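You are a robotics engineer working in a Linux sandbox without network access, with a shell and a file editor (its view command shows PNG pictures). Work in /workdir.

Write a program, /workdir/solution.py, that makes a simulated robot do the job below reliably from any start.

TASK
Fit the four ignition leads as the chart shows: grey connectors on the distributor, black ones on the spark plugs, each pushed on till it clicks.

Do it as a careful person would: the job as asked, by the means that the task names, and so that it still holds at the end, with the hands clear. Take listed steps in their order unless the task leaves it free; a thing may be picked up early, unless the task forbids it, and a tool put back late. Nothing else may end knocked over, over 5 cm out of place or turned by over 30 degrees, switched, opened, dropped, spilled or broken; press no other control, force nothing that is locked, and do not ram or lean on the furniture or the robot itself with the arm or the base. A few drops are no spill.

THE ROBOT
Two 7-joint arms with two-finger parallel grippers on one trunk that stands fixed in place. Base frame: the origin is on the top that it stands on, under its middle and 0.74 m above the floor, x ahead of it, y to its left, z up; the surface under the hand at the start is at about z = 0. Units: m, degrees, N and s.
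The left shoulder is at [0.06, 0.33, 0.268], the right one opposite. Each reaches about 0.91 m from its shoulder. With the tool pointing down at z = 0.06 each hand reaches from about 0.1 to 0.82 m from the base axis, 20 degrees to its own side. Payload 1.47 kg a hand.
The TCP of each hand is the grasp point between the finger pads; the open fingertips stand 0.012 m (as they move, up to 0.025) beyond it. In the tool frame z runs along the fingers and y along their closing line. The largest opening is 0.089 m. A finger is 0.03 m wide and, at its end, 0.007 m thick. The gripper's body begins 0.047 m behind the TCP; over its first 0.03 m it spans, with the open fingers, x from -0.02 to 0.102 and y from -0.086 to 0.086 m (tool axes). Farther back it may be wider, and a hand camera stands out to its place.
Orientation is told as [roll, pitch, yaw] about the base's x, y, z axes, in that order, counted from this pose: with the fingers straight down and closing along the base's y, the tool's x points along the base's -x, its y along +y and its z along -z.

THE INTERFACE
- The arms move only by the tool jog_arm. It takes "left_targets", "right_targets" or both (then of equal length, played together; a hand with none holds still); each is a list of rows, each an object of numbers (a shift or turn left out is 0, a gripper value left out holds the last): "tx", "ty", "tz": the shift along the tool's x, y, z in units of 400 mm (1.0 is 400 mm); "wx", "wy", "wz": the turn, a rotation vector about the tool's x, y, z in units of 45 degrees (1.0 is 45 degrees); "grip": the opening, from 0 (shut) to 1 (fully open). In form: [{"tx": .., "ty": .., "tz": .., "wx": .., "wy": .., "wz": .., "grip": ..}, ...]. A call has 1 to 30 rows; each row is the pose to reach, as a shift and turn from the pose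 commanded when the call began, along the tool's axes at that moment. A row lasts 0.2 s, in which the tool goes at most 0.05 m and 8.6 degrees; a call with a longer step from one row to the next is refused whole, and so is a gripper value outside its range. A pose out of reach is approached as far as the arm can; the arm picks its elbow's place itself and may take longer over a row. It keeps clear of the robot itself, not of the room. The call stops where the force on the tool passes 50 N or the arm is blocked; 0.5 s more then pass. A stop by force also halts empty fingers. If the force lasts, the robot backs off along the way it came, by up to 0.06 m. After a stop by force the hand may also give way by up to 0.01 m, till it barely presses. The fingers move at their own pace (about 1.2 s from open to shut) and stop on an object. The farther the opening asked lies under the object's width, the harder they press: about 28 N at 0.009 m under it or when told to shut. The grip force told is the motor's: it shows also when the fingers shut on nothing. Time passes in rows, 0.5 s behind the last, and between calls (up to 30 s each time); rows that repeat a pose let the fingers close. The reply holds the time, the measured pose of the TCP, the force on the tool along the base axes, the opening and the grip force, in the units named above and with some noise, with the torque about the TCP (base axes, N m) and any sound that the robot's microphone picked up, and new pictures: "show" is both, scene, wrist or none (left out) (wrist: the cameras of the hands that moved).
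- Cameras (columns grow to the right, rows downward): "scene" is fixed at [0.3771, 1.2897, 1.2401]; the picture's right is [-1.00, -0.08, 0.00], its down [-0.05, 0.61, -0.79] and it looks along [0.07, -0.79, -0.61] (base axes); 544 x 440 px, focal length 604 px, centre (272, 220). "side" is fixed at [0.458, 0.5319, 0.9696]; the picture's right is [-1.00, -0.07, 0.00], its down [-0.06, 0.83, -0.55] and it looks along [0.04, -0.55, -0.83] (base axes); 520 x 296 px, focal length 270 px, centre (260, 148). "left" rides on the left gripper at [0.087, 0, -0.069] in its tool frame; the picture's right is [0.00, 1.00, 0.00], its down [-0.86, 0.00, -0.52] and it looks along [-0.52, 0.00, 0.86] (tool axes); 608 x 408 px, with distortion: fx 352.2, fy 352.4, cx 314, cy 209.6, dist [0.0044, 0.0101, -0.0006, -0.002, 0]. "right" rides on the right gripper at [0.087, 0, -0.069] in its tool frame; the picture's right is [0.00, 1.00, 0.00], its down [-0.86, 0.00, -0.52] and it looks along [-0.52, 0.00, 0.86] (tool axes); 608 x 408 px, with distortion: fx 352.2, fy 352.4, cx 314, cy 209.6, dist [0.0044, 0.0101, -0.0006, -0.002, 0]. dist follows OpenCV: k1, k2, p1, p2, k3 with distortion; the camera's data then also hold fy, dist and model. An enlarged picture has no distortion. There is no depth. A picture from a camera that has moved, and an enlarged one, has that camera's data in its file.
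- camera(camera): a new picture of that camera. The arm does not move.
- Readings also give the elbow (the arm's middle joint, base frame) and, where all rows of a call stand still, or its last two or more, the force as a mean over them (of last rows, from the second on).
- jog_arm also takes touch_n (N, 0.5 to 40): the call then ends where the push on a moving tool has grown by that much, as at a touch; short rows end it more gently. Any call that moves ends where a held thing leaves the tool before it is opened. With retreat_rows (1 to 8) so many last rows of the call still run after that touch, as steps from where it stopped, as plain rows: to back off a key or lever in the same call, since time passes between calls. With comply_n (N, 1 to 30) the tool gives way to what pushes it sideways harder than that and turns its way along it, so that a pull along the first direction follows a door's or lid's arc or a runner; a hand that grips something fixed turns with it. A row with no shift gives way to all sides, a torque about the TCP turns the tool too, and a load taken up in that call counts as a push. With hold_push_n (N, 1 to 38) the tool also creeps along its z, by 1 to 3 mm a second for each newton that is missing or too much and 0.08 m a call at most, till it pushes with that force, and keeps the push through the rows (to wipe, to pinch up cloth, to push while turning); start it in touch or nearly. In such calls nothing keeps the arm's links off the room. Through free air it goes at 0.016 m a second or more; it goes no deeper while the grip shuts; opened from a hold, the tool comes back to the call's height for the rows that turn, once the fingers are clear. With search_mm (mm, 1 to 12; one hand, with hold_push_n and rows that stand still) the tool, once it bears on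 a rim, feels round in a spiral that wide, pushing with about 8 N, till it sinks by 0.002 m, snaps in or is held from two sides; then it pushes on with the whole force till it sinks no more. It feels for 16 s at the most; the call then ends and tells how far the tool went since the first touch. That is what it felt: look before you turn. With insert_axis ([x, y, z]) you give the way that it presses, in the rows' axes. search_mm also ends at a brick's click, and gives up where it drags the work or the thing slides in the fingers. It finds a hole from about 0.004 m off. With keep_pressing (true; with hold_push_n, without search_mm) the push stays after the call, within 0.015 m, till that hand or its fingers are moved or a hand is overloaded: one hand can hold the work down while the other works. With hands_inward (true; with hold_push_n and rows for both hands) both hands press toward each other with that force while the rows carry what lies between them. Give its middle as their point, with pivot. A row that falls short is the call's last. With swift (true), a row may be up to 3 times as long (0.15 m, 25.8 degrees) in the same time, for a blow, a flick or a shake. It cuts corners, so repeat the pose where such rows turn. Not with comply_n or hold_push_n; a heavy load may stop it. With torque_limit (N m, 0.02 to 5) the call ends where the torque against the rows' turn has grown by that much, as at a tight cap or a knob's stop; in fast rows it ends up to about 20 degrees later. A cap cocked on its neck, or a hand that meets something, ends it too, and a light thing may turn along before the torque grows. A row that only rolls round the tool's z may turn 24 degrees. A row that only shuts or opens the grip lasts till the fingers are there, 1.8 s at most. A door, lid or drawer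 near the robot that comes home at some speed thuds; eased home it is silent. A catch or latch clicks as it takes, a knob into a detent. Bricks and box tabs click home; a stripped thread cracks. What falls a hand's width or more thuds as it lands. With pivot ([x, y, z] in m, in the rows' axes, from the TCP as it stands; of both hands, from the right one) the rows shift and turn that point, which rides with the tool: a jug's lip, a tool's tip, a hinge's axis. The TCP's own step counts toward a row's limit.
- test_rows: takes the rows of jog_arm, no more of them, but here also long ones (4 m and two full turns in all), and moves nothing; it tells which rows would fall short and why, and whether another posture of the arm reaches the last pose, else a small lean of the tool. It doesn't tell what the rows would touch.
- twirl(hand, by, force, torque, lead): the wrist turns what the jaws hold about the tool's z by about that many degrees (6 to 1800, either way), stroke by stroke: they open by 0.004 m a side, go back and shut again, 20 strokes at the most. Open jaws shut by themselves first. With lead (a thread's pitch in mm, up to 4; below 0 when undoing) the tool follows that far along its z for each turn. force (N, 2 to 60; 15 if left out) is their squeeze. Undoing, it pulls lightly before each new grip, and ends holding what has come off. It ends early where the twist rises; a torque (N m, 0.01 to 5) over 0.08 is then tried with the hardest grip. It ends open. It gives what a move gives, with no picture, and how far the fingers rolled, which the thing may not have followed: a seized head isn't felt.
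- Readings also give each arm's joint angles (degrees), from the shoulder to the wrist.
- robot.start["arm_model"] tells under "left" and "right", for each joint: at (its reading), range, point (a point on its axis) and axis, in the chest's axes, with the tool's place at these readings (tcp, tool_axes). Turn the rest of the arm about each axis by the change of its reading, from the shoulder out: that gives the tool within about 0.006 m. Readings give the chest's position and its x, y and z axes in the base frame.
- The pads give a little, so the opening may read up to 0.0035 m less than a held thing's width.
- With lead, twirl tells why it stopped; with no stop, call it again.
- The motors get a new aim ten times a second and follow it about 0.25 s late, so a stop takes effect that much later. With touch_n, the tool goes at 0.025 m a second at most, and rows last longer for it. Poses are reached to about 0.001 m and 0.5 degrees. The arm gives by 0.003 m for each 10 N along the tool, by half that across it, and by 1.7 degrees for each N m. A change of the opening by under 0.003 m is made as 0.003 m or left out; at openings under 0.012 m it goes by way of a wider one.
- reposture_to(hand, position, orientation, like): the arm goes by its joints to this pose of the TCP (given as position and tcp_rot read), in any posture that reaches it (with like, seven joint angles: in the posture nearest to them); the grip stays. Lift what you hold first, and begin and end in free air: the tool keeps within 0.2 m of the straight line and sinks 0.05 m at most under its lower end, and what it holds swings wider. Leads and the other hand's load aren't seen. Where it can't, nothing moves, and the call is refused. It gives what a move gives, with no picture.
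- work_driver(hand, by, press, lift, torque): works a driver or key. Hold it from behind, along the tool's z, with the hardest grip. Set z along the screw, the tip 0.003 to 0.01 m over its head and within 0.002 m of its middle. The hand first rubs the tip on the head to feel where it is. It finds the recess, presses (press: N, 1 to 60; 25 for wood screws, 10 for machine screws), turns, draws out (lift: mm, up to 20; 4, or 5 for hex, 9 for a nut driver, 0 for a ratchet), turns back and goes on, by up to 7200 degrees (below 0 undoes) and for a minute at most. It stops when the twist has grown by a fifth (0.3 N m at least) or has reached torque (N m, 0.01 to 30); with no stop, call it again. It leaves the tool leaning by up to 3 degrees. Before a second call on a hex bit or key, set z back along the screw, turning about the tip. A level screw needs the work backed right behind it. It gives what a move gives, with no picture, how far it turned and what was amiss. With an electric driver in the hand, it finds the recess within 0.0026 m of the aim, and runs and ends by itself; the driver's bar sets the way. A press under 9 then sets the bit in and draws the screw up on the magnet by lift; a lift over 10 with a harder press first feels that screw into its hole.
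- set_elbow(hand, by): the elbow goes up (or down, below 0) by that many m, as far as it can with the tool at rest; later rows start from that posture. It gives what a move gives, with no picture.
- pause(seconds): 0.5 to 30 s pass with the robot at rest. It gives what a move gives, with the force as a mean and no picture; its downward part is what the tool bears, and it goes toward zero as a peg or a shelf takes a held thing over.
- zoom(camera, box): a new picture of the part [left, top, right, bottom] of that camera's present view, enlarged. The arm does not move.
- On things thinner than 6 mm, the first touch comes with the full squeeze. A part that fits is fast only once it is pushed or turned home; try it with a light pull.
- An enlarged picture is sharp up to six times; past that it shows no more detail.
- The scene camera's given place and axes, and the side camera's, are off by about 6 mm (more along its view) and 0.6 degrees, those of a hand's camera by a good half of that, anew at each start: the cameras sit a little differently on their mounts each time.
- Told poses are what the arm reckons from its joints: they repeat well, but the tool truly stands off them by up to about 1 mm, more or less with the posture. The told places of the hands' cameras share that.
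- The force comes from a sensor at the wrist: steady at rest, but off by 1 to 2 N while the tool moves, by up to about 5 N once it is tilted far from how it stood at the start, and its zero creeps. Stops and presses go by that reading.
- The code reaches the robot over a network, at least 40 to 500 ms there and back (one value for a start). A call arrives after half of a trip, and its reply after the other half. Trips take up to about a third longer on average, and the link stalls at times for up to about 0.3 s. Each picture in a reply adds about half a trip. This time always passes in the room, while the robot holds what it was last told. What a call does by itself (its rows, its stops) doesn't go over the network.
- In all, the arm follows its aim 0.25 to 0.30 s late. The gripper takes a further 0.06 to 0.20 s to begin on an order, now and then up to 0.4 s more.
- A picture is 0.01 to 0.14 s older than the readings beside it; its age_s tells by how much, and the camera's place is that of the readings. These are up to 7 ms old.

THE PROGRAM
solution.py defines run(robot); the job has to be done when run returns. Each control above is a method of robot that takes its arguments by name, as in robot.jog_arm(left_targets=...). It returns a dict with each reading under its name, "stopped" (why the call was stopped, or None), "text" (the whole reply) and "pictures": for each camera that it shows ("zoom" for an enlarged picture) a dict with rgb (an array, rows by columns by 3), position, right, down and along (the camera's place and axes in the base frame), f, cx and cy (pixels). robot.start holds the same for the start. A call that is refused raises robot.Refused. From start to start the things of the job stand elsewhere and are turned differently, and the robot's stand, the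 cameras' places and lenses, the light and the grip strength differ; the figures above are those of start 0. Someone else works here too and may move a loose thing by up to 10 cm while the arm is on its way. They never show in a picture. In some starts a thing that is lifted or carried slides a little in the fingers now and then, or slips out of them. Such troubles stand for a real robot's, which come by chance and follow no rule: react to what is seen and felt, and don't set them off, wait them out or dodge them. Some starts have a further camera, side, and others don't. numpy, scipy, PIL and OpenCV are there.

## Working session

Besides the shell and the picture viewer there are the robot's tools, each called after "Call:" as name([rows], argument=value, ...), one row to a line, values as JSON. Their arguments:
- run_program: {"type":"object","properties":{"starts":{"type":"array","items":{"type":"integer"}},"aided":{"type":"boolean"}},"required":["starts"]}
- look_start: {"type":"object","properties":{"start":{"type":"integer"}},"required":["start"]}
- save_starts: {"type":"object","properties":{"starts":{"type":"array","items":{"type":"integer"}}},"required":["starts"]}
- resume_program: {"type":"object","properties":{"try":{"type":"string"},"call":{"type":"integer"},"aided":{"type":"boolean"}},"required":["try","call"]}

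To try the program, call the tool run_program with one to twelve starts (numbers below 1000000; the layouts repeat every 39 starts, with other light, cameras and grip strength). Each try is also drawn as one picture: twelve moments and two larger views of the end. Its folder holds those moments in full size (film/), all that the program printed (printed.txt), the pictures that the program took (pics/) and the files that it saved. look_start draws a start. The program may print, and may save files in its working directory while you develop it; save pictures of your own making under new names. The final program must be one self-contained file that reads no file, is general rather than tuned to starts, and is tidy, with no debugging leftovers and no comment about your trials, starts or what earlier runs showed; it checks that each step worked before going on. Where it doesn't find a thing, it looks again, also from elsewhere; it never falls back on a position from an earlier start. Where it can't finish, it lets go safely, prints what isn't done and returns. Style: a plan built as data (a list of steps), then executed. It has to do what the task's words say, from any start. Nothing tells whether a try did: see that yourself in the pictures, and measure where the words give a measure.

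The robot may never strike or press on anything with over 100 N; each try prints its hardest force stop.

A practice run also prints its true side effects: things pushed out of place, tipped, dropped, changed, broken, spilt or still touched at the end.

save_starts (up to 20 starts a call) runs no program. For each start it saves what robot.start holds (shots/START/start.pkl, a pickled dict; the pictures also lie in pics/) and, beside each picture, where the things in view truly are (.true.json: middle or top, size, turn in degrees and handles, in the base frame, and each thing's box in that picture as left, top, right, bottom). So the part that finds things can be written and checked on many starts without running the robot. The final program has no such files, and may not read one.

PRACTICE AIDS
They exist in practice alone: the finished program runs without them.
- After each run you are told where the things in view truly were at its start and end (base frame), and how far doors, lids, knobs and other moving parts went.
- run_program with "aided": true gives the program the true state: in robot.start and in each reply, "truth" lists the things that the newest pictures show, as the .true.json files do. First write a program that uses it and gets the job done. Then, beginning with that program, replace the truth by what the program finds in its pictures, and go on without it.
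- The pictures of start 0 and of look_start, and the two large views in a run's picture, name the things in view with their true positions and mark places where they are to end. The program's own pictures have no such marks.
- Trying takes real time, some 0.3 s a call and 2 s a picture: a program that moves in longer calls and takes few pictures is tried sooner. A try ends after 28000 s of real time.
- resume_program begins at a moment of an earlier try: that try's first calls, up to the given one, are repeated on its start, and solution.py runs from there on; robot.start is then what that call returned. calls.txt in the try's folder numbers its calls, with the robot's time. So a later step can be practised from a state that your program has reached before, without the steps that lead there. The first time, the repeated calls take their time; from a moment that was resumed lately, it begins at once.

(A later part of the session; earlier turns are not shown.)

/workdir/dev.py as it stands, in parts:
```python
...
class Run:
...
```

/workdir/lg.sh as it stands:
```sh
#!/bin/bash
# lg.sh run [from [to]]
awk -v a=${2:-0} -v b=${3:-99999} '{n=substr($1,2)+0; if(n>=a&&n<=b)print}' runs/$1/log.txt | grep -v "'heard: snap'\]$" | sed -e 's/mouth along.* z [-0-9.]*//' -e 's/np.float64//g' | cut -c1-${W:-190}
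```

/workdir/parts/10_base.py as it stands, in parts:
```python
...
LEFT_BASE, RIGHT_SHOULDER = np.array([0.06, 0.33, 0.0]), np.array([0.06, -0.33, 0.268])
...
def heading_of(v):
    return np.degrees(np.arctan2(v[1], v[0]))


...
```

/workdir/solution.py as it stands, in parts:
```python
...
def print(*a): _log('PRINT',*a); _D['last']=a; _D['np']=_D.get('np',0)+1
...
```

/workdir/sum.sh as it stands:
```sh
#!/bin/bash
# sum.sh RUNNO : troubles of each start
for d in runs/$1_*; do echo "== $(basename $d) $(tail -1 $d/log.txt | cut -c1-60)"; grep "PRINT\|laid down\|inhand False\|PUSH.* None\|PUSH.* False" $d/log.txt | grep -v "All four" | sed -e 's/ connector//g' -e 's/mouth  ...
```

Call:
run_program(starts=[180,181,183,184,185,186,190,191,193,188], aided=true)

```text
start 180: the program ran to its end; ended at 1004 s after 554 calls; force stops 0; side effects: none; picture: runs/035_start180/film.png
truly, at the start (base frame, m): red ignition lead middle [0.82, -0.419, 0.005]; short grey connector middle [0.774, -0.513, 0.01], turned 138.0 degrees; long black connector middle [0.725, -0.483, 0.009], turned 138.0 degrees; red ignition lead middle [0.678, -0.315, 0.005]; short grey connector middle [0.643, -0.413, 0.01], turned 145.0 degrees; long black connector middle [0.591, -0.389, 0.009], turned 145.0 degrees; red ignition lead middle [0.223, 0.031, 0.005]; long black connector middle [0.128, -0.037, 0.009], turned 147.0 degrees; red ignition lead middle [0.269, 0.129, 0.005]; short grey connector middle [0.184, 0.068, 0.01], turned 110.0 degrees; long black connector middle [0.155, 0.117, 0.009], turned 110.0 degrees
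truly, at the end (base frame, m): red ignition lead middle [0.61, -0.126, 0.131]; short grey connector middle [0.51, -0.127, 0.103], turned 133.0 degrees; long black connector middle [0.564, -0.242, 0.15], turned 135.0 degrees; red ignition lead middle [0.604, -0.116, 0.118]; short grey connector middle [0.53, -0.146, 0.075], turned 134.0 degrees; long black connector middle [0.508, -0.185, 0.15], turned 135.0 degrees; red ignition lead middle [0.519, -0.026, 0.098]; short grey connector middle [0.51, -0.126, 0.048], turned 136.0 degrees; long black connector middle [0.394, -0.072, 0.15], turned 135.0 degrees; red ignition lead middle [0.535, -0.037, 0.119]; short grey connector middle [0.491, -0.106, 0.075], turned 135.0 degrees; long black connector middle [0.451, -0.129, 0.15], turned 135.0 degrees; wiring chart middle [0.62, -0.65, 0.133], turned 135.0 degrees
('All four leads are fitted.',) 0

start 181: the program ran to its end; ended at 1178 s after 679 calls; force stops 0; side effects: none; picture: runs/035_start181/film.png
truly, at the start (base frame, m): red ignition lead middle [0.804, -0.345, 0.005]; short grey connector middle [0.75, -0.435, 0.01], turned 133.0 degrees; long black connector middle [0.705, -0.401, 0.009], turned 134.0 degrees; red ignition lead middle [0.66, -0.17, 0.005]; short grey connector middle [0.571, -0.224, 0.01], turned 106.0 degrees; long black connector middle [0.546, -0.173, 0.009], turned 106.0 degrees; red ignition lead middle [0.182, 0.011, 0.005]; short grey connector middle [0.141, -0.085, 0.01], turned 141.0 degrees; long black connector middle [0.091, -0.058, 0.009], turned 141.0 degrees; red ignition lead middle [0.19, 0.304, 0.005]; short grey connector middle [0.203, 0.2, 0.01], turned 171.0 degrees; long black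 connector middle [0.146, 0.198, 0.009], turned 172.0 degrees
truly, at the end (base frame, m): red ignition lead middle [0.565, -0.079, 0.121]; short grey connector middle [0.495, -0.111, 0.075], turned 133.0 degrees; long black connector middle [0.472, -0.15, 0.15], turned 136.0 degrees; red ignition lead middle [0.5, -0.002, 0.119]; short grey connector middle [0.455, -0.071, 0.075], turned 135.0 degrees; long black connector middle [0.416, -0.093, 0.15], turned 135.0 degrees; red ignition lead middle [0.576, -0.092, 0.135]; short grey connector middle [0.476, -0.091, 0.104], turned 131.0 degrees; long black connector middle [0.529, -0.207, 0.15], turned 135.0 degrees; red ignition lead middle [0.479, 0.014, 0.097]; short grey connector middle [0.475, -0.091, 0.048], turned 136.0 degrees; long black connector middle [0.359, -0.037, 0.15], turned 134.0 degrees; wiring chart middle [0.466, -0.663, 0.133], turned 127.0 degrees
('All four leads are fitted.',) 0

start 183: the program ran to its end; ended at 1141 s after 600 calls; force stops 0; side effects: none; picture: runs/035_start183/film.png
truly, at the start (base frame, m): red ignition lead middle [0.77, -0.362, 0.005]; short grey connector middle [0.755, -0.466, 0.01], turned 156.0 degrees; long black connector middle [0.7, -0.453, 0.009], turned 156.0 degrees; red ignition lead middle [0.707, -0.242, 0.005]; short grey connector middle [0.618, -0.298, 0.01], turned 107.0 degrees; long black connector middle [0.593, -0.247, 0.009], turned 107.0 degrees; red ignition lead middle [0.178, -0.008, 0.005]; long black connector middle [0.117, -0.104, 0.009], turned 162.0 degrees; red ignition lead middle [0.245, 0.211, 0.005]; short grey connector middle [0.191, 0.121, 0.01], turned 133.0 degrees; long black connector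 middle [0.145, 0.155, 0.009], turned 133.0 degrees
truly, at the end (base frame, m): red ignition lead middle [0.61, -0.127, 0.133]; short grey connector middle [0.51, -0.127, 0.103], turned 132.0 degrees; long black connector middle [0.564, -0.242, 0.151], turned 135.0 degrees; red ignition lead middle [0.603, -0.116, 0.119]; short grey connector middle [0.53, -0.146, 0.075], turned 134.0 degrees; long black connector middle [0.508, -0.185, 0.15], turned 135.0 degrees; red ignition lead middle [0.534, -0.038, 0.117]; short grey connector middle [0.49, -0.107, 0.075], turned 133.0 degrees; long black connector middle [0.451, -0.129, 0.15], turned 135.0 degrees; red ignition lead middle [0.514, -0.021, 0.098]; short grey connector middle [0.51, -0.126, 0.048], turned 136.0 degrees; long black connector middle [0.394, -0.072, 0.15], turned 135.0 degrees; wiring chart middle [0.56, -0.719, 0.133], turned 147.0 degrees
('All four leads are fitted.',) 0

start 184: the program ran to its end; ended at 1122 s after 603 calls; force stops 0; side effects: none; picture: runs/035_start184/film.png
truly, at the start (base frame, m): red ignition lead middle [0.771, -0.376, 0.005]; short grey connector middle [0.736, -0.475, 0.01], turned 145.0 degrees; long black connector middle [0.685, -0.451, 0.009], turned 145.0 degrees; red ignition lead middle [0.736, -0.158, 0.005]; short grey connector middle [0.682, -0.247, 0.01], turned 133.0 degrees; long black connector middle [0.636, -0.213, 0.009], turned 133.0 degrees; red ignition lead middle [0.397, 0.129, 0.005]; short grey connector middle [0.314, 0.067, 0.01], turned 111.0 degrees; long black connector middle [0.284, 0.116, 0.009], turned 111.0 degrees; red ignition lead middle [0.216, 0.122, 0.005]; short grey connector middle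 [0.14, 0.047, 0.01], turned 112.0 degrees; long black connector middle [0.109, 0.095, 0.009], turned 112.0 degrees
truly, at the end (base frame, m): red ignition lead middle [0.647, -0.093, 0.134]; short grey connector middle [0.546, -0.091, 0.103], turned 132.0 degrees; long black connector middle [0.6, -0.206, 0.15], turned 135.0 degrees; red ignition lead middle [0.636, -0.08, 0.122]; short grey connector middle [0.566, -0.11, 0.075], turned 133.0 degrees; long black connector middle [0.543, -0.15, 0.15], turned 135.0 degrees; red ignition lead middle [0.571, -0.002, 0.119]; short grey connector middle [0.526, -0.071, 0.075], turned 135.0 degrees; long black connector middle [0.486, -0.093, 0.15], turned 135.0 degrees; red ignition lead middle [0.544, 0.017, 0.097]; short grey connector middle [0.545, -0.091, 0.048], turned 135.0 degrees; long black connector middle [0.43, -0.037, 0.15], turned 135.0 degrees; wiring chart middle [0.599, -0.628, 0.133], turned 146.0 degrees
('All four leads are fitted.',) 0

start 185: the program ran to its end; ended at 997 s after 564 calls; force stops 0; side effects: none; picture: runs/035_start185/film.png
truly, at the start (base frame, m): red ignition lead middle [0.797, -0.228, 0.005]; short grey connector middle [0.777, -0.331, 0.01], turned 153.0 degrees; long black connector middle [0.722, -0.315, 0.009], turned 153.0 degrees; red ignition lead middle [0.707, -0.178, 0.005]; short grey connector middle [0.682, -0.28, 0.01], turned 150.0 degrees; long black connector middle [0.629, -0.261, 0.009], turned 151.0 degrees; red ignition lead middle [0.326, 0.208, 0.005]; short grey connector middle [0.315, 0.104, 0.01], turned 158.0 degrees; long black connector middle [0.259, 0.115, 0.009], turned 159.0 degrees; red ignition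 lead middle [0.14, 0.171, 0.005]; short grey connector middle [0.097, 0.076, 0.01], turned 140.0 degrees; long black connector middle [0.048, 0.104, 0.009], turned 140.0 degrees
truly, at the end (base frame, m): red ignition lead middle [0.611, -0.055, 0.13]; short grey connector middle [0.511, -0.055, 0.103], turned 132.0 degrees; long black connector middle [0.565, -0.17, 0.149], turned 136.0 degrees; red ignition lead middle [0.604, -0.046, 0.118]; short grey connector middle [0.53, -0.075, 0.075], turned 134.0 degrees; long black connector middle [0.508, -0.115, 0.15], turned 135.0 degrees; red ignition lead middle [0.514, 0.049, 0.097]; short grey connector middle [0.51, -0.056, 0.048], turned 135.0 degrees; long black connector middle [0.394, -0.002, 0.15], turned 135.0 degrees; red ignition lead middle [0.535, 0.033, 0.119]; short grey connector middle [0.49, -0.036, 0.075], turned 135.0 degrees; long black connector middle [0.451, -0.058, 0.15], turned 135.0 degrees
('All four leads are fitted.',) 0

start 186: the program ran to its end; ended at 1335 s after 719 calls; force stops 0; side effects: none; picture: runs/035_start186/film.png
truly, at the start (base frame, m): red ignition lead middle [0.778, -0.267, 0.005]; short grey connector middle [0.77, -0.371, 0.01], turned 160.0 degrees; long black connector middle [0.714, -0.361, 0.009], turned 160.0 degrees; red ignition lead middle [0.708, -0.209, 0.005]; short grey connector middle [0.68, -0.309, 0.01], turned 148.0 degrees; long black connector middle [0.627, -0.289, 0.009], turned 148.0 degrees; red ignition lead middle [0.241, 0.021, 0.005]; short grey connector middle [0.156, -0.045, 0.01], turned 106.0 degrees; long black connector middle [0.132, 0.006, 0.009], turned 106.0 degrees; red ignition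 lead middle [0.221, 0.237, 0.005]; short grey connector middle [0.144, 0.166, 0.01], turned 117.0 degrees; long black connector middle [0.11, 0.212, 0.009], turned 117.0 degrees; wiring chart middle [0.456, -0.548, 0.133], turned 128.0 degrees
truly, at the end (base frame, m): red ignition lead middle [0.6, -0.047, 0.122]; short grey connector middle [0.53, -0.076, 0.075], turned 133.0 degrees; long black connector middle [0.508, -0.114, 0.15], turned 136.0 degrees; red ignition lead middle [0.535, 0.033, 0.118]; short grey connector middle [0.49, -0.036, 0.075], turned 135.0 degrees; long black connector middle [0.451, -0.058, 0.15], turned 135.0 degrees; red ignition lead middle [0.612, -0.06, 0.136]; short grey connector middle [0.51, -0.056, 0.104], turned 132.0 degrees; long black connector middle [0.564, -0.171, 0.151], turned 135.0 degrees; red ignition lead middle [0.514, 0.05, 0.095]; short grey connector middle [0.51, -0.055, 0.048], turned 136.0 degrees; long black connector middle [0.395, -0.001, 0.149], turned 133.0 degrees; wiring chart middle [0.456, -0.548, 0.133], turned 128.0 degrees
('All four leads are fitted.',) 0

start 190: the program ran to its end; ended at 1346 s after 669 calls; force stops 0; side effects: none; picture: runs/035_start190/film.png
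truly, at the start (base frame, m): red ignition lead middle [0.835, -0.338, 0.005]; short grey connector middle [0.794, -0.434, 0.01], turned 141.0 degrees; long black connector middle [0.744, -0.407, 0.009], turned 141.0 degrees; red ignition lead middle [0.694, -0.252, 0.005]; short grey connector middle [0.666, -0.352, 0.01], turned 149.0 degrees; long black connector middle [0.613, -0.332, 0.009], turned 149.0 degrees; red ignition lead middle [0.316, 0.212, 0.005]; short grey connector middle [0.314, 0.107, 0.01], turned 163.0 degrees; long black connector middle [0.258, 0.114, 0.009], turned 163.0 degrees; red ignition lead middle [0.194, 0.081, 0.005]; long black connector middle [0.106, 0.016, 0.009], turned 133.0 degrees; wiring chart middle [0.532, -0.635, 0.133], turned 155.0 degrees
truly, at the end (base frame, m): red ignition lead middle [0.61, -0.056, 0.132]; short grey connector middle [0.51, -0.056, 0.103], turned 132.0 degrees; long black connector middle [0.564, -0.171, 0.151], turned 135.0 degrees; red ignition lead middle [0.604, -0.046, 0.118]; short grey connector middle [0.531, -0.075, 0.075], turned 134.0 degrees; long black connector middle [0.508, -0.114, 0.15], turned 135.0 degrees; red ignition lead middle [0.514, 0.049, 0.098]; short grey connector middle [0.51, -0.055, 0.048], turned 135.0 degrees; long black connector middle [0.394, -0.002, 0.15], turned 135.0 degrees; red ignition lead middle [0.526, 0.039, 0.123]; short grey connector middle [0.49, -0.036, 0.076], turned 135.0 degrees; long black connector middle [0.451, -0.058, 0.15], turned 136.0 degrees; wiring chart middle [0.532, -0.635, 0.133], turned 155.0 degrees
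('All four leads are fitted.',) 0

start 191: the program ran to its end; ended at 1086 s after 600 calls; force stops 0; side effects: none; picture: runs/035_start191/film.png
truly, at the start (base frame, m): red ignition lead middle [0.793, -0.417, 0.005]; short grey connector middle [0.751, -0.512, 0.01], turned 140.0 degrees; long black connector middle [0.701, -0.485, 0.009], turned 141.0 degrees; red ignition lead middle [0.758, -0.288, 0.005]; short grey connector middle [0.693, -0.369, 0.01], turned 125.0 degrees; long black connector middle [0.652, -0.329, 0.009], turned 126.0 degrees; red ignition lead middle [0.377, 0.175, 0.005]; short grey connector middle [0.324, 0.085, 0.01], turned 134.0 degrees; long black connector middle [0.278, 0.118, 0.009], turned 134.0 degrees; red ignition lead middle [0.174, 0.084, 0.005]; short grey connector middle [0.154, -0.018, 0.01], turned 154.0 degrees; long black connector middle [0.1, -0.002, 0.009], turned 154.0 degrees
truly, at the end (base frame, m): red ignition lead middle [0.646, -0.092, 0.135]; short grey connector middle [0.546, -0.091, 0.104], turned 132.0 degrees; long black connector middle [0.6, -0.206, 0.151], turned 135.0 degrees; red ignition lead middle [0.635, -0.08, 0.122]; short grey connector middle [0.566, -0.11, 0.075], turned 133.0 degrees; long black connector middle [0.543, -0.15, 0.15], turned 135.0 degrees; red ignition lead middle [0.549, 0.014, 0.097]; short grey connector middle [0.545, -0.091, 0.048], turned 135.0 degrees; long black connector middle [0.43, -0.037, 0.15], turned 135.0 degrees; red ignition lead middle [0.571, -0.002, 0.119]; short grey connector middle [0.526, -0.071, 0.076], turned 135.0 degrees; long black connector middle [0.486, -0.093, 0.15], turned 136.0 degrees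; wiring chart middle [0.53, -0.619, 0.133], turned 132.0 degrees
('All four leads are fitted.',) 0

start 193: the program ran to its end; ended at 1271 s after 661 calls; force stops 0; side effects: none; picture: runs/035_start193/film.png
truly, at the start (base frame, m): red ignition lead middle [0.741, -0.413, 0.005]; short grey connector middle [0.683, -0.5, 0.01], turned 131.0 degrees; long black connector middle [0.639, -0.464, 0.009], turned 131.0 degrees; red ignition lead middle [0.707, -0.193, 0.005]; short grey connector middle [0.67, -0.291, 0.01], turned 144.0 degrees; long black connector middle [0.619, -0.266, 0.009], turned 144.0 degrees; red ignition lead middle [0.264, 0.035, 0.005]; short grey connector middle [0.173, -0.016, 0.01], turned 104.0 degrees; long black connector middle [0.15, 0.036, 0.009], turned 104.0 degrees; red ignition lead middle [0.167, 0.162, 0.005]; short grey connector middle [0.093, 0.088, 0.01], turned 120.0 degrees; long black connector middle [0.057, 0.131, 0.009], turned 120.0 degrees; wiring chart middle [0.456, -0.635, 0.133], turned 128.0 degrees
truly, at the end (base frame, m): red ignition lead middle [0.565, -0.079, 0.121]; short grey connector middle [0.495, -0.111, 0.075], turned 133.0 degrees; long black connector middle [0.472, -0.15, 0.15], turned 136.0 degrees; red ignition lead middle [0.5, -0.002, 0.119]; short grey connector middle [0.455, -0.071, 0.076], turned 135.0 degrees; long black connector middle [0.416, -0.093, 0.15], turned 135.0 degrees; red ignition lead middle [0.575, -0.092, 0.135]; short grey connector middle [0.475, -0.091, 0.104], turned 132.0 degrees; long black connector middle [0.529, -0.206, 0.15], turned 136.0 degrees; red ignition lead middle [0.479, 0.014, 0.098]; short grey connector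 middle [0.475, -0.09, 0.048], turned 136.0 degrees; long black connector middle [0.359, -0.037, 0.15], turned 135.0 degrees; wiring chart middle [0.456, -0.635, 0.133], turned 128.0 degrees
('All four leads are fitted.',) 0

start 188: the program ran to its end; ended at 1198 s after 633 calls; force stops 0; side effects: none; picture: runs/035_start188/film.png
truly, at the start (base frame, m): red ignition lead middle [0.461, -0.553, 0.005]; short grey connector middle [0.365, -0.595, 0.01], turned 98.0 degrees; long black connector middle [0.347, -0.541, 0.009], turned 98.0 degrees; red ignition lead middle [0.346, -0.451, 0.005]; short grey connector middle [0.246, -0.484, 0.01], turned 93.0 degrees; long black connector middle [0.234, -0.428, 0.009], turned 93.0 degrees; red ignition lead middle [0.296, 0.038, 0.005]; short grey connector middle [0.19, 0.043, 0.01], turned 73.0 degrees; long black connector middle [0.201, 0.098, 0.009], turned 73.0 degrees; red ignition lead middle [0.216, 0.178, 0.005]; short grey connector middle [0.111, 0.178, 0.01], turned 74.0 degrees; long black connector middle [0.117, 0.235, 0.009], turned 75.0 degrees; wiring chart middle [-0.038, -0.629, 0.133], turned 93.0 degrees
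truly, at the end (base frame, m): red ignition lead middle [0.452, -0.154, 0.118]; short grey connector middle [0.371, -0.172, 0.075], turned 90.0 degrees; long black connector middle [0.328, -0.16, 0.15], turned 90.0 degrees; red ignition lead middle [0.445, -0.259, 0.118]; short grey connector middle [0.372, -0.228, 0.075], turned 89.0 degrees; long black connector middle [0.328, -0.24, 0.15], turned 90.0 degrees; red ignition lead middle [0.443, -0.27, 0.133]; short grey connector middle [0.371, -0.2, 0.103], turned 88.0 degrees; long black connector middle [0.329, -0.32, 0.151], turned 91.0 degrees; red ignition lead middle [0.449, -0.13, 0.097]; short grey connector middle [0.372, -0.2, 0.048], turned 90.0 degrees; long black connector middle [0.328, -0.08, 0.149], turned 88.0 degrees
('All four leads are fitted.',) 1
```

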